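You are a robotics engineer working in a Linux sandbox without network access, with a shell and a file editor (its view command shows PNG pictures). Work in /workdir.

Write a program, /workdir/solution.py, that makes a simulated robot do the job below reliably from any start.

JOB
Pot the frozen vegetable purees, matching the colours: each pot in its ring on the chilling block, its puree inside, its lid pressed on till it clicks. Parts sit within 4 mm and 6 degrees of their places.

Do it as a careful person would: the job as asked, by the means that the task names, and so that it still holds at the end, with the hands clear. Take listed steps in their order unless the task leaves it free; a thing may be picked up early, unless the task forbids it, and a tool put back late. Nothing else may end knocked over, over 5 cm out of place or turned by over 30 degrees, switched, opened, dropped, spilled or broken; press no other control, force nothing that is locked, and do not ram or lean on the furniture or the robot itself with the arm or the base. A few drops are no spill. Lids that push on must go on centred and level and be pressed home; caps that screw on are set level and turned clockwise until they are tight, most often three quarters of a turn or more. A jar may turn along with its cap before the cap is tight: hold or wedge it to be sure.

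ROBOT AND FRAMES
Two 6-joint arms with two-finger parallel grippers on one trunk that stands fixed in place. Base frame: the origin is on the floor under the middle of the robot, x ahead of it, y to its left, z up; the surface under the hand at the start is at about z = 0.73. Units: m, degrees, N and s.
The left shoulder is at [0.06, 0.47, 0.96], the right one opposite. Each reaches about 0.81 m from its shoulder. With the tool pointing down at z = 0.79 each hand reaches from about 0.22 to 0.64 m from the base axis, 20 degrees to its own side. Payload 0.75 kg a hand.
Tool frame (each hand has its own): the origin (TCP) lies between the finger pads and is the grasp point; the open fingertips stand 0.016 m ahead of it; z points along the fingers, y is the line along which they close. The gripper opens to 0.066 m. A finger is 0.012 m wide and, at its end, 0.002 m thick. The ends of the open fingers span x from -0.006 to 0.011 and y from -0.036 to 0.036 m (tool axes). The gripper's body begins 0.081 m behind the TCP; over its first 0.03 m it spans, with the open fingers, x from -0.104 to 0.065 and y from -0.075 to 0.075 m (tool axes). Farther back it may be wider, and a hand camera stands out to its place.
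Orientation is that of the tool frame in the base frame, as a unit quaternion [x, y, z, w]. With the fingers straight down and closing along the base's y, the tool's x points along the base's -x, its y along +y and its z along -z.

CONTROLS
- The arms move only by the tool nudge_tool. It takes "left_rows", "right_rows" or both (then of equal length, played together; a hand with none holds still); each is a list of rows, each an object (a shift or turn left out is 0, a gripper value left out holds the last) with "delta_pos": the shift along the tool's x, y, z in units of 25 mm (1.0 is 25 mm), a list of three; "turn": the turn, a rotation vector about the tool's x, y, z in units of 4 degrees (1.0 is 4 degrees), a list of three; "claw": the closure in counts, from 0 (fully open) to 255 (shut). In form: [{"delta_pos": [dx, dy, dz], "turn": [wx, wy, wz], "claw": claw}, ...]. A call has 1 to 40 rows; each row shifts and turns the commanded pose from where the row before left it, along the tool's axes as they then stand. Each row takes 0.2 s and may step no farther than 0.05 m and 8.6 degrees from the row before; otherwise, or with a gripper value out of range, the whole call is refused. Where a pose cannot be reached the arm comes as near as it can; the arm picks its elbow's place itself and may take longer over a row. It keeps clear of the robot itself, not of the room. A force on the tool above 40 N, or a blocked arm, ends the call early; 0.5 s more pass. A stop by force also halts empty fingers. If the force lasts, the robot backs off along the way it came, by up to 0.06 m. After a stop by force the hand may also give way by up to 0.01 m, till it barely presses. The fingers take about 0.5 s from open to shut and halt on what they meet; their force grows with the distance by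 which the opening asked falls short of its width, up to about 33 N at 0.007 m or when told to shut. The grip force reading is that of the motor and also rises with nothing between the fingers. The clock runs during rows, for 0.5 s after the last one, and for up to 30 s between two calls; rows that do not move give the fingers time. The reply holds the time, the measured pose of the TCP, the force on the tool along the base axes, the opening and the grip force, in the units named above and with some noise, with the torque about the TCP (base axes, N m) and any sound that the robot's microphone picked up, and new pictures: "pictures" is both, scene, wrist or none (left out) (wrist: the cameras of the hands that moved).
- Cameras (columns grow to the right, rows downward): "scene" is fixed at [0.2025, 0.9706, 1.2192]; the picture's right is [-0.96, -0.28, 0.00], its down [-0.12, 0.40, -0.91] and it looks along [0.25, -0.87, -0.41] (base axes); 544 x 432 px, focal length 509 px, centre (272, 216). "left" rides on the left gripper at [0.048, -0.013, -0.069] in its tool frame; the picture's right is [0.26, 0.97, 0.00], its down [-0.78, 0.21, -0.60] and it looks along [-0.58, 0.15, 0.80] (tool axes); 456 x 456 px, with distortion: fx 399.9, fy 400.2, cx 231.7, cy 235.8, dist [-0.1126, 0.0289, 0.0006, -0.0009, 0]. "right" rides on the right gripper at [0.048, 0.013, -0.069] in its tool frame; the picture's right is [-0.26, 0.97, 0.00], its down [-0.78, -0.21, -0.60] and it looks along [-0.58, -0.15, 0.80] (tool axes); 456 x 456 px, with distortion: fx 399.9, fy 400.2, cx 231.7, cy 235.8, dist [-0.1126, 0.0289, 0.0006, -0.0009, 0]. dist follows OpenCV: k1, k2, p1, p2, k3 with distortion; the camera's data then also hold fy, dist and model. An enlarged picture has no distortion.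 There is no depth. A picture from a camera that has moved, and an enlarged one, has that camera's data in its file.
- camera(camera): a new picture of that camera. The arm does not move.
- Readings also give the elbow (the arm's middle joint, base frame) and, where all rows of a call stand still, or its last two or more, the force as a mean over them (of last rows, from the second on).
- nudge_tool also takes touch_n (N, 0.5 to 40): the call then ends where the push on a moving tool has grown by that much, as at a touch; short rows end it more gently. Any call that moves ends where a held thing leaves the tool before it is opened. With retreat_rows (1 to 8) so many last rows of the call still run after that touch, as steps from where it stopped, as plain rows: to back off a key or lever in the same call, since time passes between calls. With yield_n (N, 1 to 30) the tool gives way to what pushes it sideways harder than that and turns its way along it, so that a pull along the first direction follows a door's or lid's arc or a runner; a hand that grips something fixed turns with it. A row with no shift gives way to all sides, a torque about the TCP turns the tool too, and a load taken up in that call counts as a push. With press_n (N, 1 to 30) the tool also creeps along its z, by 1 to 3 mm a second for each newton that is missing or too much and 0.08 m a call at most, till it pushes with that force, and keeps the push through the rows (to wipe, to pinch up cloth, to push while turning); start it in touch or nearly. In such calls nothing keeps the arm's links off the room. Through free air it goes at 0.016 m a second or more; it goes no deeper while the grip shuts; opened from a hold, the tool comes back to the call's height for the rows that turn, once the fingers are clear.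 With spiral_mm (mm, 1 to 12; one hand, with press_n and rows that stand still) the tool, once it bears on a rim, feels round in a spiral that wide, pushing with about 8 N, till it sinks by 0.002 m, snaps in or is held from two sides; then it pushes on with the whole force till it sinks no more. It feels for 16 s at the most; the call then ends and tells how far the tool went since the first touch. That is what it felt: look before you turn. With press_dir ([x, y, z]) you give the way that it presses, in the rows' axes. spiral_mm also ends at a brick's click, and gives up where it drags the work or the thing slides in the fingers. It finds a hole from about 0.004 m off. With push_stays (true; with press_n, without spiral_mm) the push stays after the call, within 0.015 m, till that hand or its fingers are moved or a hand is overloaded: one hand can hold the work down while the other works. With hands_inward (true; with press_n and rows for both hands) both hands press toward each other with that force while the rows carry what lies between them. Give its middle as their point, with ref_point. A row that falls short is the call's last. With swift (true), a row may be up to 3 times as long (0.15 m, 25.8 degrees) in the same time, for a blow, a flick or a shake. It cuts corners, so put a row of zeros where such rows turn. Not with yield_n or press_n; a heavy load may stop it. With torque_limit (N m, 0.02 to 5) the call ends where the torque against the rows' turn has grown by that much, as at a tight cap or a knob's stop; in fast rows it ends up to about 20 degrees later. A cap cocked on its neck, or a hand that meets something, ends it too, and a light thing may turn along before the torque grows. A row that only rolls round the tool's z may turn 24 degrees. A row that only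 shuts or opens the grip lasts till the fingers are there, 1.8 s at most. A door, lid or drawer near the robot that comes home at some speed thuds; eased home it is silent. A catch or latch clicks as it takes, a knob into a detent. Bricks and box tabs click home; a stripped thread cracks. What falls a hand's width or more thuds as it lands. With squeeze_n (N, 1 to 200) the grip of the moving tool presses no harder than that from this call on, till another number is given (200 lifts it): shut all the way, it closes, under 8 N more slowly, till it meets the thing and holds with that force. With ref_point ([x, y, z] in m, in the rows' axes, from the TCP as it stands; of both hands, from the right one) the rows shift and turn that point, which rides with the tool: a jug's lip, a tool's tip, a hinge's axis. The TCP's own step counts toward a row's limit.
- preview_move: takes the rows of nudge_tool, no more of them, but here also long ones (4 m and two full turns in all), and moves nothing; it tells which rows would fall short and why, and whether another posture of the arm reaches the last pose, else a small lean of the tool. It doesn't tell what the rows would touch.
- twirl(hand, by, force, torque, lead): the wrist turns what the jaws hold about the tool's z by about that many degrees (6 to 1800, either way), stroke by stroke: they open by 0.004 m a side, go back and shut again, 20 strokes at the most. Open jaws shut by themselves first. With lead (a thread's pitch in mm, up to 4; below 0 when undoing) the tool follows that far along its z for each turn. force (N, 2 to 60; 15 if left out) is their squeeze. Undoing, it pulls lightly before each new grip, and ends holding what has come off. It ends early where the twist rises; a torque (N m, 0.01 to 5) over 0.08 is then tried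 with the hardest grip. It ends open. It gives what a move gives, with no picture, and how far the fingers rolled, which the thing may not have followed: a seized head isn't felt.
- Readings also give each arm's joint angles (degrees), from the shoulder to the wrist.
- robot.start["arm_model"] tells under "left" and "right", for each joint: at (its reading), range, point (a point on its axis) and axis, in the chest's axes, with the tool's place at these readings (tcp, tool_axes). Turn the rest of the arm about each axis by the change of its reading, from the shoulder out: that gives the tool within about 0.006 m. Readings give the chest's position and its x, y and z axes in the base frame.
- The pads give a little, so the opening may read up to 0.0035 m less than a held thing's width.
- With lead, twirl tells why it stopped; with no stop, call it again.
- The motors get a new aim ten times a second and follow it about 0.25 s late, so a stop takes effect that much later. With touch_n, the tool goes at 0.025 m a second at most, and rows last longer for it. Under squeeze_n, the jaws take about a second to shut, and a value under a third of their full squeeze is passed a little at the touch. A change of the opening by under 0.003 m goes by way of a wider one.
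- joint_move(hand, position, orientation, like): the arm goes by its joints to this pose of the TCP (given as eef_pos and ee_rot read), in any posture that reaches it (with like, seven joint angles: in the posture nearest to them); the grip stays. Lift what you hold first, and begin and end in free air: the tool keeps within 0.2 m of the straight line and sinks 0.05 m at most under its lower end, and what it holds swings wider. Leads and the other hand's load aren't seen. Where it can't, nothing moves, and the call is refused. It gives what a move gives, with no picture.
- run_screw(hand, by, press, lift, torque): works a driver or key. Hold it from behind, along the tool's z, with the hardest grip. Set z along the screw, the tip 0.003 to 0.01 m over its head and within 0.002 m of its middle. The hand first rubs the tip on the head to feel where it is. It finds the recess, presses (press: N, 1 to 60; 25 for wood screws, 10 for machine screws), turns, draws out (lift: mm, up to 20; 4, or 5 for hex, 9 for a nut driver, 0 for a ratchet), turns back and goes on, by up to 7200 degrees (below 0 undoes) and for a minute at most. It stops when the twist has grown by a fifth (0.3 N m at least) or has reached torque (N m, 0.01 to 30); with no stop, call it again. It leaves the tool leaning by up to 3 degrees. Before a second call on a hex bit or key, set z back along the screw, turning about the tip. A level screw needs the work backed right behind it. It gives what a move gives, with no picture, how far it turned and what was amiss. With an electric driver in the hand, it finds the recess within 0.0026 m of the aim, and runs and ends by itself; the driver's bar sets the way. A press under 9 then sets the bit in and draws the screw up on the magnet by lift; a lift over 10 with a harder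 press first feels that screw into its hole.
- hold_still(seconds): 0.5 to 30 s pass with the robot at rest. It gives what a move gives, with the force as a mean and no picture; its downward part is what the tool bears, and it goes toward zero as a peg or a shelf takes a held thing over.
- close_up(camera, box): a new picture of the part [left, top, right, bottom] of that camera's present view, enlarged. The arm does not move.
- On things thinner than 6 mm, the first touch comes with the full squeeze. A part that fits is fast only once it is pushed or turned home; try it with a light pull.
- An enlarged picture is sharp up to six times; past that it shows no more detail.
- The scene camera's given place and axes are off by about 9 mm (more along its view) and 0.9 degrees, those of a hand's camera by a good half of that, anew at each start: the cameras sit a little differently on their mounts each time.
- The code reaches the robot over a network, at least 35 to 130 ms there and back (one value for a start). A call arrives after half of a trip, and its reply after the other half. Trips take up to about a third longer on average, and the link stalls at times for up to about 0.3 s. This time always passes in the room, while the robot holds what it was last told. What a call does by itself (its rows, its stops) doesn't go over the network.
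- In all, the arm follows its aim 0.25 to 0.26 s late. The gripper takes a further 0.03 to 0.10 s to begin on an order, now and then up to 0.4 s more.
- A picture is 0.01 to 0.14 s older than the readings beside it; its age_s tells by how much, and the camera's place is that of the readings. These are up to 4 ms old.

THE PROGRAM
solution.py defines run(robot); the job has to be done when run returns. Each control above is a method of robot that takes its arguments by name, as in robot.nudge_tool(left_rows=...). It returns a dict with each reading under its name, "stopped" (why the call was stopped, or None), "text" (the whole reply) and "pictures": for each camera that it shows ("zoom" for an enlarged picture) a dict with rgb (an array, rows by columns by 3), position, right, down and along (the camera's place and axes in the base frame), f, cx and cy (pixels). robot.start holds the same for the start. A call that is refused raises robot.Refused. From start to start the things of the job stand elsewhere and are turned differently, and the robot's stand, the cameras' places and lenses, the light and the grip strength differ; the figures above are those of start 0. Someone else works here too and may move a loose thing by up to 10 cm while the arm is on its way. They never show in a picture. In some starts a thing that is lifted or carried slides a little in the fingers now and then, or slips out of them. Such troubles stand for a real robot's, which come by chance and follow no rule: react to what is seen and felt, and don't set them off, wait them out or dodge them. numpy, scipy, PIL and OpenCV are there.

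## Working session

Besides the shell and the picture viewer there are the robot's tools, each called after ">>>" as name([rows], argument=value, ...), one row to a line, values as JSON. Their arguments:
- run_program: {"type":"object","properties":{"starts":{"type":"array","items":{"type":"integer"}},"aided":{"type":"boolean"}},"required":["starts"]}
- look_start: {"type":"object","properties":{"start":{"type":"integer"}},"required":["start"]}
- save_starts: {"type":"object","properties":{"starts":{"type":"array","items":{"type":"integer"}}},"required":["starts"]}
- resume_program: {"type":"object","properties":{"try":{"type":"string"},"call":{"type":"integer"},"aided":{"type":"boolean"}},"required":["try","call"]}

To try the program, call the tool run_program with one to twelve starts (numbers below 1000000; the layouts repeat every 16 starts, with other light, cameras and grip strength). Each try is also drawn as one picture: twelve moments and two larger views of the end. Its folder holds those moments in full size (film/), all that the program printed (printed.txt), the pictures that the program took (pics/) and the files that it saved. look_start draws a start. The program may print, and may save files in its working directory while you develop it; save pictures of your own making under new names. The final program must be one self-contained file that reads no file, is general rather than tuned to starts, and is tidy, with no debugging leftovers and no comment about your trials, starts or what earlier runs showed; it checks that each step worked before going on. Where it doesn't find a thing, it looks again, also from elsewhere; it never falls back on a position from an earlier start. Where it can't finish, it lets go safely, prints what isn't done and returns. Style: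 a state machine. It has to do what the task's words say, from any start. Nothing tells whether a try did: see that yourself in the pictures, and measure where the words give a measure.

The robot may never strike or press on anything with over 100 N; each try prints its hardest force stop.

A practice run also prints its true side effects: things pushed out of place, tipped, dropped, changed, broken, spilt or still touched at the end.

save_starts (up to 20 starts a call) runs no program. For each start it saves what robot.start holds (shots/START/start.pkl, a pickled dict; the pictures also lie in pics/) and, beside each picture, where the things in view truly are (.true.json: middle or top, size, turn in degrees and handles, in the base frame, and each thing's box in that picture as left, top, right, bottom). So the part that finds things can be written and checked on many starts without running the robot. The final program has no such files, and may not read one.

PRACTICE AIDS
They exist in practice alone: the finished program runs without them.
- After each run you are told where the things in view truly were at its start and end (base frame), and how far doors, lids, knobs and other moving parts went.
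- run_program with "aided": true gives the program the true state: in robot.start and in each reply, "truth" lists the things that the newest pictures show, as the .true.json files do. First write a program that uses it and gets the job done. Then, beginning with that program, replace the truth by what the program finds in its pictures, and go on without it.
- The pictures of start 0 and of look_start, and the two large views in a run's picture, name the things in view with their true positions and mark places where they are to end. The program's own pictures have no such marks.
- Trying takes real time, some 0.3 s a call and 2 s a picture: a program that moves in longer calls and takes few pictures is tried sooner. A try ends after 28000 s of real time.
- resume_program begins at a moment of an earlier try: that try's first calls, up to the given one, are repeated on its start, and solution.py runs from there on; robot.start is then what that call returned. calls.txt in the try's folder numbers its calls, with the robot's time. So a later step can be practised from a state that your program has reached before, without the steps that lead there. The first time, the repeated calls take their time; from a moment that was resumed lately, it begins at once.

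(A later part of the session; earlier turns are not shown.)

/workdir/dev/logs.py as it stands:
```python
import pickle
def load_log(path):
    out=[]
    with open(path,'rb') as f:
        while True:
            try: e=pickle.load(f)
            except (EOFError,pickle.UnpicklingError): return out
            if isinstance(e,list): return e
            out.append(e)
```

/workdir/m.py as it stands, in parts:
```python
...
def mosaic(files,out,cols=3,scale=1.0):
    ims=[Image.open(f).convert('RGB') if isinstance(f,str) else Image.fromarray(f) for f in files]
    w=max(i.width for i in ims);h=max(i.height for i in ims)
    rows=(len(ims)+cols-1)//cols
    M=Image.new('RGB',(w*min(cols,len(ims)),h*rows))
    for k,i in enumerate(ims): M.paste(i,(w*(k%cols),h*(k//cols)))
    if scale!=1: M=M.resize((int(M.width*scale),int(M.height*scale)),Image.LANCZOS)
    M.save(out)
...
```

```bash
cd /workdir; cat runs/014_start8/notes.txt | cut -c1-170 | head -300
```

```text
[16]   block 1.00 0.53 4.42
[16]   block 0.66 0.99 80.39
[18]   block 0.96 0.32 0.53
[18] !!! survey, survey: the block is not where it was
[34]   block 0.84 0.93 2.94
[36]   block 0.95 0.95 1.15
[38]   block 0.83 0.97 1.92
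[40]   block 0.66 0.93 1.96
[55]   block 0.99 0.90 0.67
[57]   block 0.89 0.25 20.06
[57] !!! survey, survey: the block is not where it was
[73]   block 0.95 0.94 3.24
[75]   block 0.95 0.96 1.37
[77]   block 0.83 0.98 1.58
[79]   block 0.67 0.94 1.67
[94]   block 0.97 0.92 1.00
[96]   block 0.89 0.93 0.94
[98]   block 0.81 0.92 0.07
[100]   block 0.66 0.97 3.93
[100] survey [ 0.4  0.  -1.4] 18
[104] plan red pot [0.414 0.514 0.753] [-0.9  1.7  1.7] tilt 0.00 left 0.00 lean 26.00 -54.96 True
[106]   hover [0.116 0.156 0.307] 1.00
[108]   steps 2
[109]   down [0.3 1.8 1.1] [ 22.3  22.9 126.7 -51.1  32.6 -61.2]
[112]   hold [ 1.7 -0.   0.6] 0.26 0.99
[114]   hold [-0.017 -0.003 -0.011] 0.06 0.99
[114]   block 0.15 0.97 0.59
[116]   hold [0.004 0.004 0.012] 0.04 0.97
[119]   steps 3
[119] lined [-0.034  0.136 -0.717] [-40.3  36.2  92.6 -36.5  41.4 -95.9]
[120] lower [-0.3  0.2  2.1] [-0.8, 0.9, 1.4]
[121] lower [-1.8  0.3  2. ] [-4.2, 4.3, 4.4]
[125]   block 0.34 0.95 0.08
[125] confirm red pot [-1.6  1.2  1. ] 0.56 0.82
[127] plan green pot [0.688 0.369 0.759] [0.  1.5 0.3] tilt 10.80 left 0.21 lean 30.00 -25.09 True
[129] !!! green pot, grasp: it does not show under the hand
[134] !!! green pot, approach: it is not where it was
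[143] plan green pot [0.746 0.298 0.754] [ 0.58  -0.495  0.27 ] tilt 0.00 left 1.29 lean 38.00 -26.08 True
[145]   hover [ 0.096  0.158 -0.056] 0.98
[147]   steps 2
[148]   down [-2.3  1.  -1.2] [ -11.3   64.    47.   -18.5   32.  -155.7]
[151]   hold [0.552 0.09  0.577] 0.52 0.92
[153]   hold [-0.074 -0.004 -0.015] 0.03 0.93
[153]   block 0.26 1.00 0.69
[155]   hold [-0.064 -0.009  0.053] 0.01 0.86
[155]   block 0.16 1.00 0.52
[156]   steps 1
[156] lined [-0.6  0.6 -1.1] [-43.6  44.2  82.6 -51.8  37.5 -92.9]
[157] lower [-1.4 -0.1  1.6] [0.8, -0.6, 1.9]
[158] lower [-0.3 -0.3  2.4] [-0.7, 1.7, 3.4]
[162]   block 0.52 0.98 0.27
[162] confirm green pot [-0.469  0.725  0.936] 0.85 0.78
[164] plan orange pot [0.371 0.394 0.759] [0.2 1.6 0.2] tilt 16.91 left 1.02 lean 26.00 -155.69 True
[166]   hover [ 0.761 -0.876  0.594] 1.00
[169]   steps 3
[172]   down [0.1 0.4 1.2] [ -6.2  20.7 123.1 -18.3  41.9 -17.5]
[175]   hold [0.658 0.029 0.263] 0.17 0.99
[177]   hold [-0.127  0.01  -0.056] 0.03 0.98
[177]   block 0.12 0.96 0.33
[179]   hold [-0.023 -0.015  0.063] 0.04 0.95
[179]   block 0.08 1.00 0.20
[182]   steps 3
[182] lined [-0.1 -0.3 -2.7] [ -54.5   56.7   52.3  -13.7   44.6 -156.4]
[183] lower [-0.938 -0.225  0.66 ] [1.5, -2.0, 1.3]
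[184] lower [-0.7 -0.2  1.6] [-0.7, -0.3, 3.2]
[188]   block 0.38 0.97 0.96
[188] confirm orange pot [-0.8  1.4  1.4] 0.45 0.81
[190] plan purple pot [0.512 0.416 0.761] [-0.8 -0.2 -1.5] tilt 0.00 left 0.01 lean 26.00 -48.76 True
[192]   hover [-0.124 -0.363  0.897] 0.99
[194]   steps 2
[195]   down [0.2 1.4 1.4] [  2.8  28.7 111.4 -45.4  28.3 -93.9]
[198]   hold [ 1.6 -0.   0.8] 0.23 0.97
[200]   hold [-0.025  0.009 -0.01 ] 0.04 0.98
[200]   block 0.10 0.98 0.59
[202]   hold [ 0.022  0.008 -0.013] 0.05 0.96
[202]   block 0.07 1.00 0.34
[204]   steps 2
[204] lined [ 0.872 -0.526 -0.413] [ -34.9   41.7   81.7  -31.6   41.3 -112.3]
[206] lower [-0.736 -0.104  0.476] [-2.1, 1.8, 1.2]
[207] lower [-1.3 -0.4  1.6] [-2.0, 1.4, 2.6]
[211]   block 0.21 0.97 0.69
[211] confirm purple pot [-1.4  0.8  0.8] 0.30 0.69
[214] plan white pot [0.517 0.514 0.753] [ 0.1 -0.2 -3.7] tilt 0.00 left 0.17 lean 26.00 -36.44 True
[217]   hover [-0.579  0.584  0.717] 0.95
[219]   steps 2
[220]   down [0.3 0.2 1.6] [ 15.   30.5 110.5 -46.2  27.6 -92.8]
[223]   hold [ 1.8 -0.1  0.3] 0.27 0.93
[225]   hold [-0.03  -0.001  0.052] 0.01 1.00
[225]   block 0.15 1.00 0.19
[227]   hold [-0.042 -0.015  0.078] 0.02 0.94
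[227]   block 0.11 0.98 0.30
[229]   steps 2
[229] lined [ 0.8  0.3 -2.9] [ -40.5   55.3   55.   -26.    52.9 -121.1]
[230] lower [-1.1  0.3  1.6] [-7.0, 4.3, 2.2]
[231] lower [-1.2  0.3  2.4] [-2.6, 2.2, 1.5]
[235]   block 0.28 0.98 0.19
[235] confirm white pot [-1.2  1.1  0.6] 0.63 0.79
[238] plan yellow pot [0.77  0.445 0.753] [-0.083  0.229 -0.623] tilt 0.00 left 5.86 lean 34.00 5.94 True
[240]   hover [ 0.012 -0.322  0.403] 1.00
[242]   steps 2
[243]   down [-0.821 -0.098  0.346] [ -3.7  67.3  38.6   6.2  38.9 164.5]
[246]   hold [ 1.3 -0.2  0.5] 0.64 0.98
[248]   hold [ 0.006 -0.005  0.007] 0.04 0.96
[248]   block 0.09 0.97 0.00
[250]   hold [-0.026 -0.004  0.025] 0.02 0.94
[255]   steps 5
[255] lined [-0.053  0.965 -0.182] [-53.3  60.3  47.8  10.   37.  157.3]
[259] lower [1.8 0.4 4.5] [-3.9, 6.4, 6.9]
[263] lower [ 2.9 -2.   9.4] [6.2, -6.3, 11.0]
[263] !!! yellow pot, set_down: it does not go down all the way
[267]   hold [1.  0.  0.1] 3.41 0.97
[267]   block 0.09 0.97 0.06
[269]   hold [-0.009 -0.01   0.029] 0.02 0.97
[270]   steps 1
[270] lined [ 0.1 -0.8  1.9] [-53.   63.2  40.1   6.7  44.7 160.1]
[272] lower [-0.425  0.263  0.293] [-6.8, 7.6, 3.0]
[273] lower [-0.3  0.   1.3] [-5.1, 6.4, 2.2]
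[277]   block 0.22 0.99 0.61
[277] confirm yellow pot [-0.6  0.9  1.2] 0.63 0.82
[280] plan red puree [0.314 0.227 0.739] [-0.9  1.2 -9.9] tilt 0.00 left 0.01 lean 26.00 -155.67 True
[282]   hover [1.  0.2 4.4] 0.83
[284]   steps 2
[285]   down [ 1.2 -1.2  1.5] [-30.8  32.5 108.9 -27.8  55.1 -38.3]
[288]   hold [ 1.5 -0.4 -1.3] 0.19 1.00
[290]   hold [-0.113  0.117  0.347] 0.07 0.86
[290]   block 0.08 1.00 0.10
[292]   hold [ 0.12  -0.139 -0.158] 0.14 0.99
[292]   block 0.07 1.00 0.26
[293]   steps 1
[293] lined [-0.2 -0.1  1.4] [-39.4  44.4  70.8 -28.6  70.9 -68.9]
[294] lower [-1.4  0.6  1.9] [-1.5, 2.6, 1.4]
[295] lower [-0.6  0.   2. ] [-0.9, 1.8, 1.7]
[299]   block 0.15 1.00 0.16
[299]   pot again [0.39  0.077 0.759] 0.90
[299] puree 0.90 [[0.002 0.928] [0.046 0.205]]
[304] plan green puree [ 0.452 -0.328  0.75 ] [ 0.3 -0.9 -5.2] tilt 0.00 right 0.02 lean 26.00 61.90 True
[306]   hover [-1.2 -1.   1.9] 0.83
[307]   steps 1
[308]   down [0.892 0.136 0.462] [  8.6  26.5 120.1  53.   27.3  80.2]
[311]   hold [ 1.4  0.4 -2.1] 0.07 1.00
[313]   hold [ 0.322  0.218 -0.7  ] 0.16 0.87
[313]   block 0.09 0.97 2.06
[315]   hold [ 0.163 -0.002 -0.315] 0.28 0.91
[315]   block 0.09 1.00 1.03
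[316]   steps 1
[316] lined [-1.2 -0.8  0.2] [ 45.6  42.9  75.4  27.   48.8 114.5]
[317] lower [-0.4 -1.1  2.4] [-0.1, -1.7, -0.1]
[320] lower [-2.4 -1.4 -0.7] [-3.2, -3.4, 1.4]
[324]   block 0.22 1.00 0.46
[324]   pot again [ 0.407 -0.006  0.759] 0.80
[324] puree 0.80 [[0.002 0.917]]
[326] plan orange puree [ 0.648 -0.368  0.75 ] [-0.3 -0.6 -3.7] tilt 0.00 right 0.01 lean 26.00 51.87 True
[328]   hover [-0.401 -0.173  0.653] 0.83
[329]   steps 1
[330]   down [-0.647 -0.447  0.926] [  2.2  50.9  69.2  28.3  46.5 113.3]
[333]   hold [-0.502 -0.853 -0.076] 0.42 0.86
[335]   hold [ 0.702  0.543 -0.876] 0.27 0.70
[335]   block 0.08 1.00 0.02
[337]   hold [ 0.8  0.9 -1.9] 0.25 0.93
[337]   block 0.06 1.00 0.09
[339]   steps 2
[339] lined [ 1.1 -0.  -1.4] [36.5 38.5 83.7 31.1 54.3 90.3]
[341] lower [0.861 0.16  0.555] [-0.1, 0.1, 1.4]
[343] lower [0.9 0.  1.6] [-1.0, -1.0, 1.5]
[347]   block 0.14 0.97 0.32
[347]   pot again [ 0.418 -0.086  0.758] 0.90
[347] puree 0.90 [[0.002 0.933]]
[352] plan purple puree [0.605 0.292 0.748] [4.  0.6 2.1] tilt 0.00 left 0.00 lean 26.00 -80.04 True
[354]   hover [0.1 2.1 1.7] 0.79
[355]   steps 1
[356]   down [-0.4  0.8  1.1] [ -8.6  51.9  67.4 -32.5  54.4 -93.2]
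[359]   hold [ 3.4 -0.4 -2.2] 0.03 0.94
[361]   hold [0.188 0.305 0.002] 0.29 0.88
[361]   block 0.11 1.00 1.02
[363]   hold [-0.073  0.076  0.13 ] 0.31 0.94
[363]   block 0.11 1.00 0.15
[364]   steps 1
[364] lined [-0.589  0.377  0.937] [-32.6  47.6  65.2 -30.1  64.6 -87.5]
[365] lower [0.6 0.1 2. ] [-1.1, 1.7, 1.8]
[366] lower [0.4 0.5 1.5] [-3.5, 3.0, 0.9]
[370]   block 0.14 0.98 0.52
[370]   pot again [0.475 0.091 0.758] 0.85
[370] puree 0.85 [[0.003 0.879] [0.003 0.856]]
[375] plan white puree [ 0.289 -0.15   0.742] [-0.236  0.701 -0.967] tilt 0.00 right 0.13 lean 26.00 116.34 True
[377]   hover [-0.2 -1.   1.3] 0.80
[379]   steps 2
[380]   down [0.1 0.3 1.3] [ 39.9  28.3 118.8  47.1  36.5  64.4]
[383]   hold [-0.458 -0.188 -0.865] 0.29 0.88
[385]   hold [-0.923 -0.796  0.405] 0.14 0.76
[385]   block 0.15 0.98 0.64
[387]   hold [-0.037  0.059  0.22 ] 0.23 0.68
[387]   block 0.15 1.00 0.38
[388]   steps 1
[388] lined [-0.6 -0.2  3.2] [ 42.5  53.5  53.1  19.4  54.7 133.6]
[390] lower [-1.7  0.3 -0.2] [-5.9, -5.8, -0.5]
[393] lower [-1.5 -1.2 -1.8] [-4.5, -4.8, 1.6]
[397]   block 0.23 0.93 0.18
[397]   pot again [0.487 0.008 0.759] 0.72
[397] puree 0.72 [[0.001 0.891]]
[402] plan yellow puree [0.595 0.524 0.742] [-1.2 -1.  -0. ] tilt 0.00 left 0.87 lean 34.00 -36.19 True
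[404]   hover [-0.4  1.   4.5] 0.97
[406]   steps 2
[408]   down [ 0.8 -0.5  1.5] [ 16.3  41.4  93.7 -54.4  32.5 -86.7]
[411]   hold [ 0.9 -0.2  1.3] 0.26 0.89
[413]   hold [ 0.322 -0.202 -0.576] 0.06 0.95
[413]   block 0.08 1.00 0.08
[415]   hold [ 0.022 -0.036 -0.048] 0.06 0.95
[415]   block 0.06 1.00 0.11
[418]   steps 3
[418] lined [-0.3 -0.1  2. ] [ -47.5   59.4   44.   -18.    43.3 -153.7]
[422] lower [ 0.7  2.4 -1.4] [-6.8, 7.1, 0.4]
[423] lower [0.6 1.3 2.1] [-7.7, 8.1, 1.8]
[427]   block 0.20 0.95 0.53
[427]   pot again [ 0.501 -0.072  0.759] 0.87
[427] puree 0.87 [[0.004 0.876] [0.003 0.868]]
[429] plan red lid [0.609 0.116 0.736] [ 0.  -0.2  1.3] tilt 0.00 left 0.64 lean 26.00 -54.76 True
[431]   hover [-0.1  0.8  2. ] 0.92
[433]   steps 2
[434]   down [-0.1  0.6  1.4] [ -28.9   60.6   53.6  -19.    41.7 -145. ]
[437]   hold [ 1.5 -0.2 -0.2] 0.17 1.00
[439]   hold [-0.074 -0.008  0.177] 0.12 0.95
[441]   hold [-0.052  0.053  0.262] 0.06 0.98
[442]   steps 1
[442] lined [-0.256  0.148  0.702] [-39.5  37.6  87.7 -34.7  49.8 -88.5]
[446]   block 0.13 1.00 0.55
[446] confirm red lid [-0.7 -0.5 -2.6] 0.24 0.82
[448]   steps 1
[450] press 14 [-1.7  0.7 -3.9] [-0.9, 0.1, 13.1] snap
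[453] !!! green lid, approach: it is not where it was
[470] plan green lid [ 0.611 -0.018  0.737] [-0.204  0.864  0.747] tilt 0.00 right 11.93 lean 38.00 55.40 True
[472]   hover [-0.31  -0.341  0.483] 0.93
[474]   steps 2
[477]   down [0.8 1.6 1.9] [ 34.9  70.1  39.3  22.   36.7 145.7]
[480]   hold [ 0.6  0.1 -1.1] 0.07 0.98
[482]   hold [ 0.29   0.043 -0.378] 0.08 0.97
[482]   block 0.11 1.00 0.18
[484]   hold [-0.4 -0.6  1.9] 0.44 0.88
[484]   block 0.10 1.00 0.25
[485]   steps 1
[485] lined [-0.532 -0.031 -0.119] [39.3 54.6 59.5 41.7 69.7 77.6]
[489]   block 0.22 0.99 0.26
[489] confirm green lid [ 1.  -0.4  1. ] 0.05 0.93
[491]   steps 1
[493] press 14 [-0.9 -0.5 -4.1] [-2.6, -2.0, 14.8] snap
[498] !!! orange lid, approach: it is not where it was
[543] plan orange lid [ 0.548 -0.349  0.748] [ 6.6  3.1 -4.1] tilt 0.00 right 0.43 lean 22.00 75.97 True
[545]   hover [ 0.066  0.785 -0.36 ] 0.86
[548]   steps 3
[549]   down [0.3 1.6 1.6] [ 4.4 41.8 89.  30.8 46.7 87.7]
[552]   hold [-0.478 -0.025  0.788] 0.18 0.93
[554]   hold [-0.004  0.083 -0.221] 0.05 0.90
[556]   hold [-0.004  0.015  0.018] 0.01 0.92
[557]   steps 1
[557] lined [0.  0.6 2.7] [38.1 39.5 82.7 27.  53.8 93.8]
[561]   block 0.11 0.96 0.38
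[561] confirm orange lid [ 0.5 -0.7  1.3] 0.04 0.84
[564]   steps 2
[566] press 14 [-0.2 -0.4 -3.4] [0.1, -0.8, 14.0] snap
[569] plan purple lid [ 0.625 -0.22   0.745] [-0.748  0.822  0.455] tilt 6.12 right 6.82 lean 34.00 55.89 True
[571]   hover [-0.3 -0.9  1.1] 0.86
[573]   steps 2
[574]   down [-2.4  1.3 -0.7] [ 17.5  53.4  67.8  27.1  40.2 123.5]
[577]   hold [ 0.185  0.225 -0.966] 0.34 0.97
[579]   hold [ 0.12  -0.767  0.078] 0.27 0.77
[579]   block 0.07 0.94 0.40
[581]   hold [-0.077  0.047  0.184] 0.31 0.92
[581]   block 0.06 0.89 0.46
[583]   steps 2
[583] lined [ 0.347 -0.093  0.613] [ 50.1  60.4  47.   13.1  40.7 157.4]
[587]   block 0.18 1.00 0.13
[587] confirm purple lid [-0.  -0.7  1.1] 0.13 0.84
[590]   steps 2
[592] press 14 [-0.6  0.1 -2.8] [2.4, 1.3, 17.0] snap
[595] plan white lid [ 0.372 -0.398  0.744] [ 0.894 -0.769  0.476] tilt 9.58 right 0.42 lean 30.00 175.06 True
[597]   hover [-0.877  0.018  0.734] 0.86
[599]   steps 2
[601]   down [ 2.5 -0.3 -0.6] [  7.8  32.2 110.    7.8  58.6   7.7]
[604]   hold [-0.2  0.3  1.8] 0.25 0.90
[606]   hold [-0.41  -0.881  0.879] 0.14 0.82
[606]   block 0.12 1.00 0.26
[608]   hold [ 0.03   0.039 -0.024] 0.18 0.85
[608]   block 0.12 0.98 0.10
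[611]   steps 3
[611] lined [-0.183  0.276  0.239] [ 39.7  55.9  53.5  28.8  55.  116.2]
[615]   block 0.21 0.97 0.07
[615] confirm white lid [ 0.3 -0.1  1.3] 0.12 0.78
[617]   steps 1
[619] press 14 [-0.1  0.1 -3.5] [-3.7, -4.9, 14.9] snap
[623] plan yellow lid [ 0.605 -0.494  0.736] [0.5 0.7 1.9] tilt 0.00 right 0.46 lean 22.00 29.45 True
[626]   hover [-0.2  0.1  1.8] 0.76
[628]   steps 2
[630]   down [1.4 0.9 0.6] [ -8.8  44.7  85.4  25.5  36.  122.9]
[633]   hold [-0.832  0.033  0.677] 0.29 0.98
[635]   hold [ 0.062  0.044 -0.226] 0.11 0.82
[637]   hold [-0.102 -0.028  0.273] 0.08 0.82
[638]   steps 1
[638] lined [-0.1  0.5  2.3] [ 36.7  46.2  69.5  18.2  48.6 132.6]
[642]   block 0.13 0.98 0.42
[642] confirm yellow lid [ 0.5 -1.   0.1] 0.05 0.82
[645]   steps 2
```

View /workdir/start0/pics/000_scene.png

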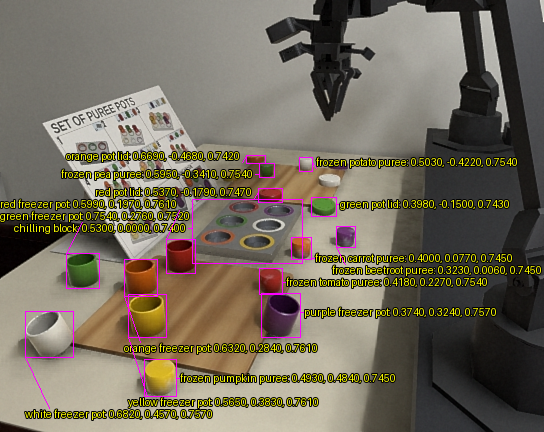

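```bash
cd /workdir; grep -v "  block\|  hold\|steps" runs/014_start7/notes.txt | cut -c1-150 | sed -n '70,260p'
```

```text
[376]   down [ 1.1 -0.1  2.1] [ -62.9   55.1   62.4   -9.1   38.4 -153.6]
[384] lined [-0.216 -0.7    0.869] [ -36.2   46.8   66.8   -8.9   42.3 -154.9]
[386] lower [-0.7  1.2 -1.6] [-3.9, 2.7, 1.0]
[387] lower [ 0.796  0.679 -0.21 ] [-2.4, 1.9, 2.4]
[391]   pot again [0.555 0.086 0.759] 0.85
[391] puree 0.85 [[0.004 0.936] [0.003 0.903]]
[393] plan purple puree [0.473 0.2   0.749] [ 2.5 -3.2  7.8] tilt 0.00 left 0.33 lean 30.00 -115.20 True
[395]   hover [0.8 2.9 1.7] 0.85
[398]   down [ 2.8 -0.7  2.1] [-21.5  44.7  83.5 -31.4  59.  -65.1]
[406] lined [ 0.24  -0.339  0.457] [ -52.    56.2   50.8   -9.4   44.9 -154.6]
[408] lower [-1.6  1.3 -2.3] [-4.9, 5.8, 0.8]
[409] lower [ 1.5 -0.8  2. ] [1.8, -0.6, 0.1]
[413]   pot again [ 0.462 -0.073  0.758] 0.76
[413] puree 0.76 [[0.004 0.884]]
[418] plan white puree [ 0.278 -0.279  0.741] [-2.3  0.9 -3.2] tilt 0.00 right 0.18 lean 26.00 133.17 True
[420]   hover [ 0.7 -1.4  2.3] 0.76
[424]   down [2.2 0.4 2. ] [ 20.9  23.4 128.6  41.6  46.   37. ]
[434] lined [ 0.266 -0.238  0.548] [ 41.2  53.   53.9  27.9  59.7 119.7]
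[436] lower [-0.7 -1.  -1. ] [-5.1, -4.6, 1.0]
[437] lower [-0.2 -1.4  1.9] [-5.8, -5.5, 1.0]
[441]   pot again [0.466 0.009 0.758] 0.76
[441] puree 0.76 [[0.001 0.904] [0.004 0.901]]
[446] plan yellow puree [0.432 0.346 0.751] [ 2.  -0.5  4.5] tilt 0.00 left 0.01 lean 26.00 -70.47 True
[448]   hover [0.4 0.7 5.7] 0.87
[452]   down [ 1.  -0.3  1.5] [ -6.6  24.2 122.9 -46.4  31.1 -72. ]
[460] lined [-0.3 -0.5  2.3] [ -36.2   38.4   82.7  -25.    44.7 -112.8]
[461] lower [-0.1  1.6  2.4] [-1.9, 0.9, 0.8]
[463] lower [-0.5  0.3  1.4] [-1.4, 1.2, 1.2]
[467]   pot again [0.473 0.091 0.759] 0.84
[467] puree 0.84 [[0.003 0.931]]
[472] plan red lid [ 0.618 -0.395  0.746] [-2.5  1.3  1.5] tilt 0.00 right 0.43 lean 22.00 23.66 True
[474]   hover [ 0.4 -0.8  1.5] 0.85
[479]   down [-0.7 -1.2 -1.1] [  2.8  45.   83.   19.3  34.7 148.6]
[489] lined [-0.393  0.438 -0.922] [ 34.6  50.4  61.9  14.4  49.6 154.4]
[493] confirm red lid [-1.6 -0.1  3.4] 13.25 0.82
[495] confirm red lid [-1.  -0.9  2. ] 14.38 0.86
[495] !!! red lid, verify: it does not sit in its place
[499] plan red lid [ 0.544 -0.079  0.78 ] [ 0.2  0.9 -1.4] tilt 14.95 right 0.53 lean 22.00 90.98 [0.33  0.09  0.738]
[501]   hover [-0.585 -0.045  0.788] 0.79
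[504]   down [1.6 0.  2.3] [28.4 51.4 66.9 44.2 45.7 91.1]
[513] lined [0.8 1.  2.5] [ 57.9  57.6  57.3  22.8  50.6 131.8]
[517] lower [1.1 1.8 4.1] [-1.7, -5.3, 8.7]
[522]   pot again [ 0.546 -0.078  0.759] 0.63
[522] puree 0.63 [[0.002 0.917]]
[525] plan red lid [0.328 0.092 0.74 ] [-2.3  1.7  2.1] tilt 0.00 right 0.44 lean 22.00 80.52 True
[527]   hover [-0.3  0.5 -2.4] 0.94
[529]   down [-1.1  0.1  1.1] [ 60.3  55.8  62.2  15.7  44.  153. ]
[545] lined [ 0.2 -0.4  1.6] [ 34.6  50.9  60.5  14.3  50.6 155.2]
[550] confirm red lid [-0.689 -0.182 -0.552] 0.06 0.82
[555] press 14 [-1.5 -1.1 -3.9] [-1.8, -1.8, 14.4] snap
[559] plan green lid [ 0.363 -0.199  0.74 ] [ 1.6 -2.9  6.3] tilt 0.00 right 2.55 lean 30.00 163.75 True
[561]   hover [-1.2  0.3 -2.9] 0.93
[563]   down [-0.416 -0.834  0.926] [28.7 45.1 87.9 27.7 72.4 32.7]
[582] lined [0.4 0.6 2.7] [ 39.   61.1  42.7  18.3  50.7 152.8]
[586] confirm green lid [ 0.2 -0.9  1.1] 0.12 0.86
[591] press 14 [-0.8 -1.4 -3.7] [2.5, 2.8, 13.9] snap
[594] plan orange lid [ 0.77  -0.365  0.735] [-2.8  1.7  0.2] tilt 0.00 right 8.39 lean 42.00 16.42 [ 0.33  -0.12   0.738]
[596]   hover [-0.7 -0.8  2.7] 0.99
[603]   down [-1.4 -0.2 -1.5] [  4.5  68.9  43.6  20.4  29.9 157.2]
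[612] lined [ 2.4 -1.3  1.3] [ 34.8  33.7 119.8  93.3  33.8  40. ]
[613] lower [ 1.7 -0.5  2.3] [-1.4, -2.1, 2.7]
[620] plan orange lid [ 0.331 -0.121  0.737] [ 0.7 -0.7 -1. ] tilt 8.30 left 0.13 lean 22.00 -81.38 True
[622]   hover [ 0.  -0.   1.7] 0.94
[626]   down [0.7 0.4 1.5] [ -63.3   57.3   63.1  -15.4   32.1 -147.6]
[634] lined [-0.3  0.   1.4] [ -35.8   50.9   61.2   -9.    48.2 -148.6]
[638] confirm orange lid [-1.6  1.1  4.5] 13.35 0.88
[640] confirm orange lid [-1.7  0.8  5.2] 14.04 0.89
[640] !!! orange lid, verify: it does not sit in its place
[644] plan orange lid [0.557 0.09  0.787] [2.3 1.9 2.6] tilt 29.50 left 1.12 lean 34.00 -49.43 [0.33  0.09  0.738]
[646] !!! orange lid, grasp: it does not show under the hand
[651] plan orange lid [0.549 0.085 0.78 ] [-7.7 -4.8 -6.1] tilt 20.13 left 0.97 lean 26.00 13.79 [0.33  0.09  0.738]
[653] !!! orange lid, grasp: it does not show under the hand
[657] plan orange lid [0.548 0.088 0.782] [-1.3  3.4  1.9] tilt 14.10 left 0.84 lean 30.00 -70.04 [0.33  0.09  0.738]
[660]   hover [ 6.6 -1.9 -2.4] 0.56
[664]   down [1.4 0.3 2.4] [ -30.1   59.3   49.2  -26.7   62.1 -130.8]
[665] !!! orange lid, grasp: the fingers did not close on it
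[670] plan orange lid [0.547 0.085 0.781] [-0.8 -3.5 -0.9] tilt 19.40 left 1.46 lean 26.00 -16.33 [0.33  0.09  0.738]
[672] !!! orange lid, grasp: it does not show under the hand
[676] plan orange lid [0.547 0.085 0.782] [-0.133 -0.109  0.791] tilt 19.64 left 3.20 lean 30.00 -46.35 [0.33  0.09  0.738]
[679] !!! orange lid, grasp: it does not show under the hand
[684] plan orange lid [0.548 0.087 0.782] [ 0.5  2.1 -0.6] tilt 19.45 left 1.86 lean 38.00 -6.17 [0.27  0.24  0.738]
[686] !!! orange lid, grasp: it does not show under the hand
[690] plan orange lid [0.548 0.088 0.781] [ 0.7  1.4 -0.6] tilt 19.21 left 3.49 lean 34.00 -70.03 [0.27  0.18  0.738]
[693] !!! orange lid, grasp: it does not show under the hand
[698] plan orange lid [0.547 0.084 0.78 ] [-0.8 -3.7 -1. ] tilt 18.86 left 3.34 lean 34.00 13.66 [0.33  0.09  0.738]
[700]   hover [ 6.4  0.1 -3.9] 0.51
[702]   down [ 0.1 -1.   1.2] [-43.1  58.2  48.7  15.6  60.3 117.6]
[709] !!! orange lid, set_down: the part does not show between the fingers
[713] !!! orange lid, set_down: the part does not show between the fingers
[717] !!! orange lid, set_down: the part does not show between the fingers
[721] !!! orange lid, set_down: the part does not show between the fingers
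[725] !!! orange lid, set_down: the part does not show between the fingers
[729] !!! orange lid, set_down: the part does not show between the fingers
[733] !!! orange lid, set_down: the part does not show between the fingers
[751] plan purple lid [ 0.349 -0.018  0.736] [-1.6  2.1 -3.4] tilt 5.82 right 0.08 lean 26.00 89.38 True
[753]   hover [ 1.3 -1.8  0.9] 0.93
[757]   down [-0.411 -0.724 -0.759] [ 50.5  43.4  88.   26.3  36.1 124.8]
[770] lined [-0.4  0.3 -1.1] [ 38.3  38.9  86.6  26.6  35.2 136.1]
[774] confirm purple lid [-0.7 -2.1  4. ] 12.81 0.78
[776] confirm purple lid [-0.5 -0.8  5.9] 11.91 0.84
[776] !!! purple lid, verify: it does not sit in its place
[781] plan purple lid [ 0.459 -0.073  0.784] [-2.3  0.9 -0.4] tilt 23.03 right 0.43 lean 22.00 86.82 [0.33  0.    0.738]
[784]   hover [ 2.4 -0.9 -4.9] 0.90
[787]   down [ 0.1 -0.9  1. ] [ 45.5  42.6  79.   -7.   44.5 143.4]
[795] lined [0.38  0.236 0.917] [ 55.2  42.   90.1  20.5  30.7 147. ]
[799] lower [1.6 2.3 3. ] [-1.9, -2.0, 6.1]
[803]   pot again [ 0.463 -0.075  0.759] 0.79
[803] puree 0.79 [[0.002 0.898]]
[805] plan purple lid [ 0.33  -0.003  0.739] [ 0.3 -3.2  1.1] tilt 0.00 right 0.43 lean 22.00 71.93 True
[807]   hover [ 0.8  0.2 -1.5] 0.89
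[810]   down [-0.3 -1.4  1.2] [ 55.7  41.7  91.7  17.5  28.2 154.1]
[821] lined [-0.525 -0.081 -0.57 ] [ 40.5  39.1  84.2  13.8  38.2 158.5]
[825] confirm purple lid [-1.8 -1.2  4.7] 0.06 0.82
[829] press 14 [-0.1 -2.  -3.9] [1.0, 0.8, 13.7] snap
[832] plan white lid [ 0.518 -0.229  0.749] [-1.1 -2.3 -3.6] tilt 0.00 right 0.43 lean 22.00 43.73 True
[834]   hover [ 0.673 -0.198  0.267] 0.89
[838]   down [0.884 0.723 0.874] [ 22.8  38.1  96.4  22.2  28.2 144.8]
[846] lined [ 0.5 -0.2  2.7] [ 44.3  52.4  56.4  17.   54.  147.6]
[850] confirm white lid [-0.4 -1.1  0.5] 0.10 0.70
[855] press 14 [ 0.2  1.1 -3.1] [1.6, 0.8, 15.7] snap
[858] plan yellow lid [ 0.6   -0.208  0.748] [-1.  -0.9  0.7] tilt 0.00 right 1.32 lean 38.00 57.90 True
[860]   hover [ 0.5  0.7 -1.4] 0.97
[865]   down [0.6 0.2 1.9] [15.8 49.4 80.5 58.8 32.4 94.9]
[874] lined [ 0.1 -0.1  1.7] [ 48.6  58.4  51.2  22.1  36.5 152.3]
[878] confirm yellow lid [-1.9  1.8  2. ] 20.59 0.54
[880] confirm yellow lid [-2.3  0.2  7.4] 26.78 0.56
[880] !!! yellow lid, verify: it does not sit in its place
[887] plan yellow lid [0.472 0.093 0.782] [ 0.122  0.435 -0.973] tilt 28.52 left 0.44 lean 22.00 -144.47 [0.33  0.12  0.738]
[889]   hover [-1.1  0.9  2.4] 0.99
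[892]   down [ 0.3 -0.7  1.1] [-38.3  39.6  86.1 -20.5  36.2 -51.3]
[901] lined [ 1.1 -1.5  2.2] [-44.   41.5  90.9 -20.   58.  -54.5]
[903] lower [0.02  0.285 0.525] [-4.7, 2.2, 3.0]
[909] plan yellow lid [0.33  0.12  0.737] [-0.4 -0.4 -1.1] tilt 0.00 left 0.43 lean 22.00 -104.42 True
[911]   hover [0.8 0.4 2.5] 0.96
[915]   down [ 1.8 -1.8  1.6] [-44.3  33.8 109.2 -34.4  31.6 -87.5]
[933] lined [-0.242 -0.04   0.647] [ -37.6   41.8   78.8  -18.8   46.5 -118.9]
[937] confirm yellow lid [-3.7  1.3  4.3] 20.62 0.90
[939] confirm yellow lid [-1.9  0.3  1.1] 21.51 0.80
[939] !!! yellow lid, verify: it does not sit in its place
[943] plan yellow lid [0.472 0.092 0.783] [-0.147  0.227 -0.762] tilt 20.76 left 0.43 lean 22.00 -114.58 [0.33  0.12  0.738]
[945]   hover [-0.7 -0.4  1.5] 0.97
[949]   down [-0.3 -0.1 -1.3] [-39.9  39.1  87.4 -15.   33.1 -87.2]
[957] lined [ 2.9 -0.6  1.2] [-43.6  34.7 106.2 -31.3  36.8 -80.9]
[958] lower [1.3 0.2 0.8] [-3.1, 3.4, 3.4]
[964] plan yellow lid [0.331 0.121 0.737] [ 0.917  0.821 -0.272] tilt 25.01 left 0.31 lean 18.00 -84.19 True
[966]   hover [ 0.01   0.181 -0.95 ] 0.74
[974] !!! yellow lid, grasp: the fingers met something on the way down
[978] plan yellow lid [0.331 0.121 0.738] [0.445 0.01  0.214] tilt 0.00 left 0.43 lean 22.00 -104.15 True
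[980]   hover [-0.5  0.2  1.8] 0.93
[984]   down [ 1.5 -0.5  1.5] [-44.2  33.5 109.9 -34.5  30.9 -87.7]
[993] lined [ 0.326 -0.063  0.574] [ -38.8   39.8   82.7  -15.8   40.8 -131.3]
[997] confirm yellow lid [-5.   1.8  4. ] 19.24 0.91
[999] confirm yellow lid [-4.9  1.7  4. ] 19.22 0.90
[999] !!! yellow lid, verify: it does not sit in its place
[1004] plan yellow lid [0.469 0.092 0.784] [-0.9 -0.5  1.8] tilt 18.85 left 0.44 lean 22.00 -104.76 [0.33  0.06  0.738]
[1007]   hover [0.112 0.272 0.257] 0.97
[1011]   down [ 1.2 -0.3  1.7] [-39.8  37.6  90.7 -18.2  28.6 -93.2]
[1019] lined [1.5 0.9 0.2] [-49.5  38.8  97.2 -28.   37.  -96.3]
[1020] lower [1.2 1.1 0.6] [-0.9, 3.5, 6.4]
[1028] plan yellow lid [0.33  0.062 0.737] [ 0.1  2.1 -1. ] tilt 7.12 left 0.20 lean 22.00 -108.49 True
[1030]   hover [-0.36   0.402  0.718] 0.99
[1034]   down [-0.2 -2.   0.9] [-47.2  39.5 101.  -44.4  34.  -78.6]
[1043] lined [-0.2 -0.2  1.2] [ -38.8   40.6   82.   -16.7   41.  -130.4]
[1048] confirm yellow lid [-6.5  1.5  7. ] 9.64 0.99
[1050] confirm yellow lid [-6.4  1.7  6.3] 16.24 0.97
[1050] !!! yellow lid, verify: it does not sit in its place
[1055] plan yellow lid [0.47  0.092 0.783] [ 1.3  0.3 -2.6] tilt 19.71 left 0.44 lean 22.00 -114.66 [0.33  0.06  0.738]
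[1057]   hover [-0.6 -0.3  1.6] 0.97
[1061]   down [-0.1 -0.7  1.2] [-39.2  38.8  87.8 -18.9  33.6 -83.5]
[1069] lined [-0.246  0.193  0.776] [-49.   40.5  93.6 -27.4  42.5 -87.8]
[1070] lower [-0.5 -0.4  1.1] [0.1, -0.2, 2.9]
[1076] plan yellow lid [0.329 0.06  0.737] [-1.4 -0.3 -0.3] tilt 5.44 left 0.42 lean 18.00 -228.79 True
[1078]   hover [-0.021  0.258 -0.489] 1.00
[1082]   down [-0.9 -0.3  2.4] [-57.6  52.6  67.4   2.   72.1  -7.1]
[1100] lined [0.5 0.1 2. ] [-50.6  54.6  52.6  22.   76.2  75.8]
[1104] confirm yellow lid [-6.5  1.1  5.5] 14.13 0.96
[1106] confirm yellow lid [-6.7  1.3  5.9] 10.12 0.92
[1106] !!! yellow lid, verify: it does not sit in its place
[1111] plan yellow lid [0.469 0.092 0.783] [ 1.2  0.4 -1.8] tilt 18.72 left 0.44 lean 22.00 -104.68 [0.33  0.06  0.738]
[1113]   hover [-0.6 -0.4  1.9] 0.97
[1118]   down [-0.5 -1.1  0.8] [-39.8  37.7  90.8 -19.1  28.8 -92.8]
[1126] lined [ 0.5 -1.1  2.6] [-50.   38.7  96.9 -27.5  37.1 -96.9]
[1127] lower [ 1.5 -1.1  2.5] [-1.7, 2.1, 1.5]
[1133] plan yellow lid [0.329 0.059 0.738] [-0.591 -0.618 -0.187] tilt 8.92 left 0.27 lean 22.00 -98.73 True
[1135]   hover [-0.48  -0.264 -0.027] 0.97
[1139]   down [-0.1 -2.4  1.5] [-49.1  37.5 106.1 -53.   24.9 -79.4]
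[1148] lined [ 0.2 -0.5  1.4] [ -39.1   40.6   81.7  -15.5   41.1 -131.4]
[1152] confirm yellow lid [-5.7  1.9  3.6] 18.90 0.82
[1154] confirm yellow lid [-5.6  1.8  4.2] 19.03 0.85
[1154] !!! yellow lid, verify: it does not sit in its place
[1158] plan yellow lid [0.471 0.094 0.785] [1.2 1.4 1.7] tilt 17.72 left 0.44 lean 22.00 -104.49 [0.33  0.06  0.738]
```

```bash
cd /workdir; cat dev/t_aim.py; cat m.py; ls runs/014_start7 runs/013_start8; head -c 1500 shots/0/*.true.json 2>/dev/null | head -60; ls shots | head
```

```text
from replay import *
ALL={};last={}
def hook(m,job,r,*a):
    ALL.update(r.truth())
    if a[0]=='lined' and job.move.to_seat and job.shape is not m.PUREE:
        i=max(k for k in range(r.i+1) if r.log[k][0]=='camera');T={t['name']:t for t in r.log[i][2]['truth']}
        h=job.hand;v=h.view(r.log[i][2]['pictures'][h.side]);held=job.held.moved(v.pose)
        goal=job.bench.goal(job.shape,job.colour,.78);t=T.get(tname(job.name))
        if t is None: print(r.i,job.name,'no truth');return
        b=ALL['chilling block']
        if job.shape is m.POT:
            yaw=b['yaw']*m.DEG;yaw=job.calibration.block[2]+(yaw-job.calibration.block[2]+np.pi/2)%np.pi-np.pi/2
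            pot=m.on_block([*b['centre'][:2],job.calibration.block[2]],job.bench.rings[job.colour])
        else: pot=ALL[tname(job.colour+' pot')]['centre']
        e1=(held.middle-t['centre'])*1000;e2=(goal.middle-pot)[:2]*1000;R=m.about_z(job.move.heading).T[:2,:2]
        print('\n%4d %-10s %s lean %2.0f'%(r.i,job.name,h.side[0],m.angle_between(job.held.axis,-m.UP)/m.DEG),'zerr %4.1f'%e1[2],'tilt %.1f/%s'%(held.tilt/m.DEG,t['tilt']),'aim',R@(e2-e1[:2]),'true off',R@(e2-e1[:2]+a[1][:2]),'gap %.1f'%(4+a[1][2]-e1[2]+(goal.foot[2]-.78)*1000),'steps',last.get('steps'),end=' ')
    if a[0]=='  steps': last['steps']=a[1]
    if a[0]=='lower' and job.shape is m.POT and job.move.to_seat: print('L',m.about_z(job.move.heading).T@a[1],end=' ')
    if a[0]=='confirm' and job.shape is m.LID:
        t=r.truth().get(tname(a[1]));print('C %.1f %.0f true %s'%(a[2][2],a[3],t and (t['centre'][2],t['tilt'])),end=' ')
    if a[0]=='press': print('P%d'%a[1],a[4],end=' ')
import io,contextlib
def quiet(*a,**k): pass
run=sys.argv[1]
log=load_log(f'/workdir/runs/{run}/log.pkl');m=load(f'/workdir/runs/{run}/solution.py');m.print=quiet
r=Replay(log);job=m.Job(r);m.note=lambda *a:hook(m,job,r,*a)
np.set_printoptions(precision=1,suppress=True)
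try: job.run()
except End as e: print(e)
print()
import sys,numpy as np
from PIL import Image
def mosaic(files,out,cols=3,scale=1.0):
    ims=[Image.open(f).convert('RGB') if isinstance(f,str) else Image.fromarray(f) for f in files]
    w=max(i.width for i in ims);h=max(i.height for i in ims)
    rows=(len(ims)+cols-1)//cols
    M=Image.new('RGB',(w*min(cols,len(ims)),h*rows))
    for k,i in enumerate(ims): M.paste(i,(w*(k%cols),h*(k//cols)))
    if scale!=1: M=M.resize((int(M.width*scale),int(M.height*scale)),Image.LANCZOS)
    M.save(out)
if __name__=='__main__':
    mosaic(sys.argv[4:],sys.argv[1],int(sys.argv[2]),float(sys.argv[3]))
runs/013_start8:
calls.txt
film
film.png
log.pkl
pics
printed.txt
roll.pkl
solution.py

runs/014_start7:
calls.txt
film
film.png
log.pkl
notes.txt
pics
printed.txt
solution.py
0
1
10
11
12
13
14
15
2
3
```

```bash
cd /workdir; grep -n "orange lid" runs/014_start0/notes.txt | cut -c1-150 | head -40; ls runs/014_start0/pics | wc -l; ls runs/014_start0/pics | tail -3; cat runs/014_start0/calls.txt | sed -n 1,5p
```

```text
351:[745] plan orange lid [ 0.672 -0.464  0.74 ] [-0.  -0.6 -1. ] tilt 0.00 right 1.31 lean 22.00 -51.43 [ 0.33  -0.06   0.738]
361:[769] plan orange lid [ 0.328 -0.061  0.737] [-2.  -1.  -0.3] tilt 0.00 left 0.44 lean 26.00 -85.22 True
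367:[780] !!! orange lid, set_down: stopped in row 3 (left hand): the held thing left the tool; the commanded pose is now the measured one
368:[787] plan orange lid [0.657 0.105 0.742] [-0.695 -0.537 -0.433] tilt 0.00 left 8.67 lean 34.00 -19.45 True
371:[797] !!! orange lid, grasp: the fingers met something on the way down
372:[801] plan orange lid [0.657 0.105 0.742] [ 0.188  0.088 -0.044] tilt 0.00 left 10.54 lean 34.00 -19.43 True
382:[823] confirm orange lid [ 7.4 -3.4 -4.8] 0.03 0.76
384:[825] confirm orange lid [ 4.5 -2.2  4.1] 0.15 0.67
385:[825] !!! orange lid, verify: it does not sit in its place
386:[829] plan orange lid [0.575 0.085 0.791] [ 0.119  0.066 -0.126] tilt 0.00 left 0.96 lean 38.00 -78.78 [ 0.33  -0.12   0.738]
399:[853] plan orange lid [ 0.332 -0.127  0.731] [ 1.7 -6.8 -6.7] tilt 10.73 left 0.64 lean 30.00 -97.52 True
409:[871] confirm orange lid [ 2.1  0.4 12.6] 1.41 0.97
411:[873] confirm orange lid [ 2.1  0.7 12.5] 2.45 0.99
412:[873] !!! orange lid, verify: it does not sit in its place
413:[878] plan orange lid [0.572 0.086 0.792] [-1.1 -0.6  0.5] tilt 0.00 left 1.01 lean 22.00 -14.84 [0.33  0.12  0.738]
426:[899] plan orange lid [0.333 0.121 0.738] [3.1 1.3 0.6] tilt 0.00 left 1.00 lean 22.00 60.07 True
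436:[918] confirm orange lid [ 3.6 -3.5 -5.3] 19.12 0.96
438:[920] confirm orange lid [ 8.1 -3.1 -3. ] 12.44 0.74
439:[920] !!! orange lid, verify: it does not sit in its place
440:[924] plan orange lid [0.573 0.086 0.791] [ 0.516 -0.234 -0.097] tilt 4.92 left 1.15 lean 18.00 5.17 [0.33  0.12  0.738]
453:[949] plan orange lid [0.333 0.121 0.738] [3.4 1.2 0. ] tilt 0.00 left 1.71 lean 18.00 60.10 True
465:[969] confirm orange lid [ 6.1 -4.8  2. ] 8.26 0.80
467:[972] confirm orange lid [ 2.6 -3.4 -0.8] 0.09 0.67
468:[972] !!! orange lid, verify: it does not sit in its place
469:[977] plan orange lid [0.573 0.086 0.791] [-0.099 -0.67  -0.221] tilt 0.00 left 1.80 lean 18.00 -4.81 [0.33  0.12  0.738]
482:[997] plan orange lid [0.332 0.122 0.738] [1.7 1.6 0.3] tilt 10.50 left 1.60 lean 18.00 59.95 True
493:[1013] confirm orange lid [-0.1  0.7 12.6] 1.81 0.91
495:[1015] confirm orange lid [-0.1  0.7 12.7] 1.37 0.93
496:[1015] !!! orange lid, verify: it does not sit in its place
497:[1019] plan orange lid [0.571 0.087 0.791] [0.019 0.605 0.063] tilt 0.00 left 1.61 lean 18.00 -4.80 [0.33  0.12  0.738]
510:[1039] plan orange lid [0.333 0.122 0.738] [2.7 1.6 0.2] tilt 0.00 left 1.67 lean 18.00 60.05 True
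520:[1065] confirm orange lid [ 0.1  1.6 12.7] 1.13 0.93
522:[1067] confirm orange lid [1.4 0.8 9.9] 0.32 0.82
523:[1067] !!! orange lid, verify: it does not sit in its place
524:[1071] plan orange lid [0.571 0.087 0.792] [ 0.173 -0.227  0.368] tilt 0.00 left 1.63 lean 18.00 -4.82 [0.33  0.12  0.738]
537:[1094] plan orange lid [0.333 0.121 0.738] [2.6 1.2 0.2] tilt 0.00 left 1.70 lean 18.00 60.00 True
548:[1124] confirm orange lid [ 6.5 -5.5  2.7] 8.85 0.83
550:[1128] confirm orange lid [ 1.8 -1.8 12.1] 1.82 0.81
551:[1128] !!! orange lid, verify: it does not sit in its place
643:[1336] !!! Not done: red puree, red lid, orange lid
692
994_left.png
996_left.json
996_left.png
1 3.3 s joint_move
2 6.5 s joint_move
3 8.0 s nudge_tool
4 8.1 s camera
5 10.9 s nudge_tool
```

```bash
cd /workdir; cat > /tmp/a.py <<'E'
import sys;sys.path.insert(0,'/workdir/dev');sys.path.insert(0,'/workdir')
from logs import load_log
from m import mosaic
log=load_log('runs/014_start0/log.pkl')
ims=[]
for i in (773,777,779,787,789,801,803,810,823,825,829,831,853,855):
    for j in range(i,i+3):
        if log[j][0]=='camera':
            p=list(log[j][2]['pictures'].values())[0];ims.append(p['rgb']);
            t=[t for t in log[j][2].get('truth',[]) if t['name']=='orange pot lid']
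            print(j,t and {k:t[0][k] for k in t[0] if k in('centre','tilt','size')});break
mosaic(ims[:12],'v/inv.png',4,0.9)
E
python3 /tmp/a.py
```

```text
777 {'centre': [0.33, -0.059, 0.814], 'size': [0.058, 0.057, 0.016], 'tilt': 0}
779 {'centre': [0.578, 0.082, 0.813], 'size': [0.058, 0.057, 0.016], 'tilt': 1}
787 {'centre': [0.658, 0.1, 0.738], 'size': [0.058, 0.057, 0.016], 'tilt': 180}
789 {'centre': [0.658, 0.1, 0.738], 'size': [0.058, 0.057, 0.016], 'tilt': 180}
801 {'centre': [0.658, 0.1, 0.738], 'size': [0.058, 0.057, 0.016], 'tilt': 180}
803 {'centre': [0.658, 0.1, 0.738], 'size': [0.058, 0.057, 0.016], 'tilt': 180}
823 {'centre': [0.577, 0.081, 0.788], 'size': [0.058, 0.057, 0.016], 'tilt': 180}
825 {'centre': [0.577, 0.081, 0.788], 'size': [0.058, 0.057, 0.016], 'tilt': 180}
829 {'centre': [0.577, 0.081, 0.788], 'size': [0.058, 0.057, 0.016], 'tilt': 180}
832 {'centre': [0.577, 0.081, 0.788], 'size': [0.058, 0.057, 0.016], 'tilt': 180}
853 {'centre': [0.332, -0.125, 0.738], 'size': [0.058, 0.057, 0.016], 'tilt': 180}
855 {'centre': [0.332, -0.125, 0.738], 'size': [0.058, 0.057, 0.016], 'tilt': 180}
```

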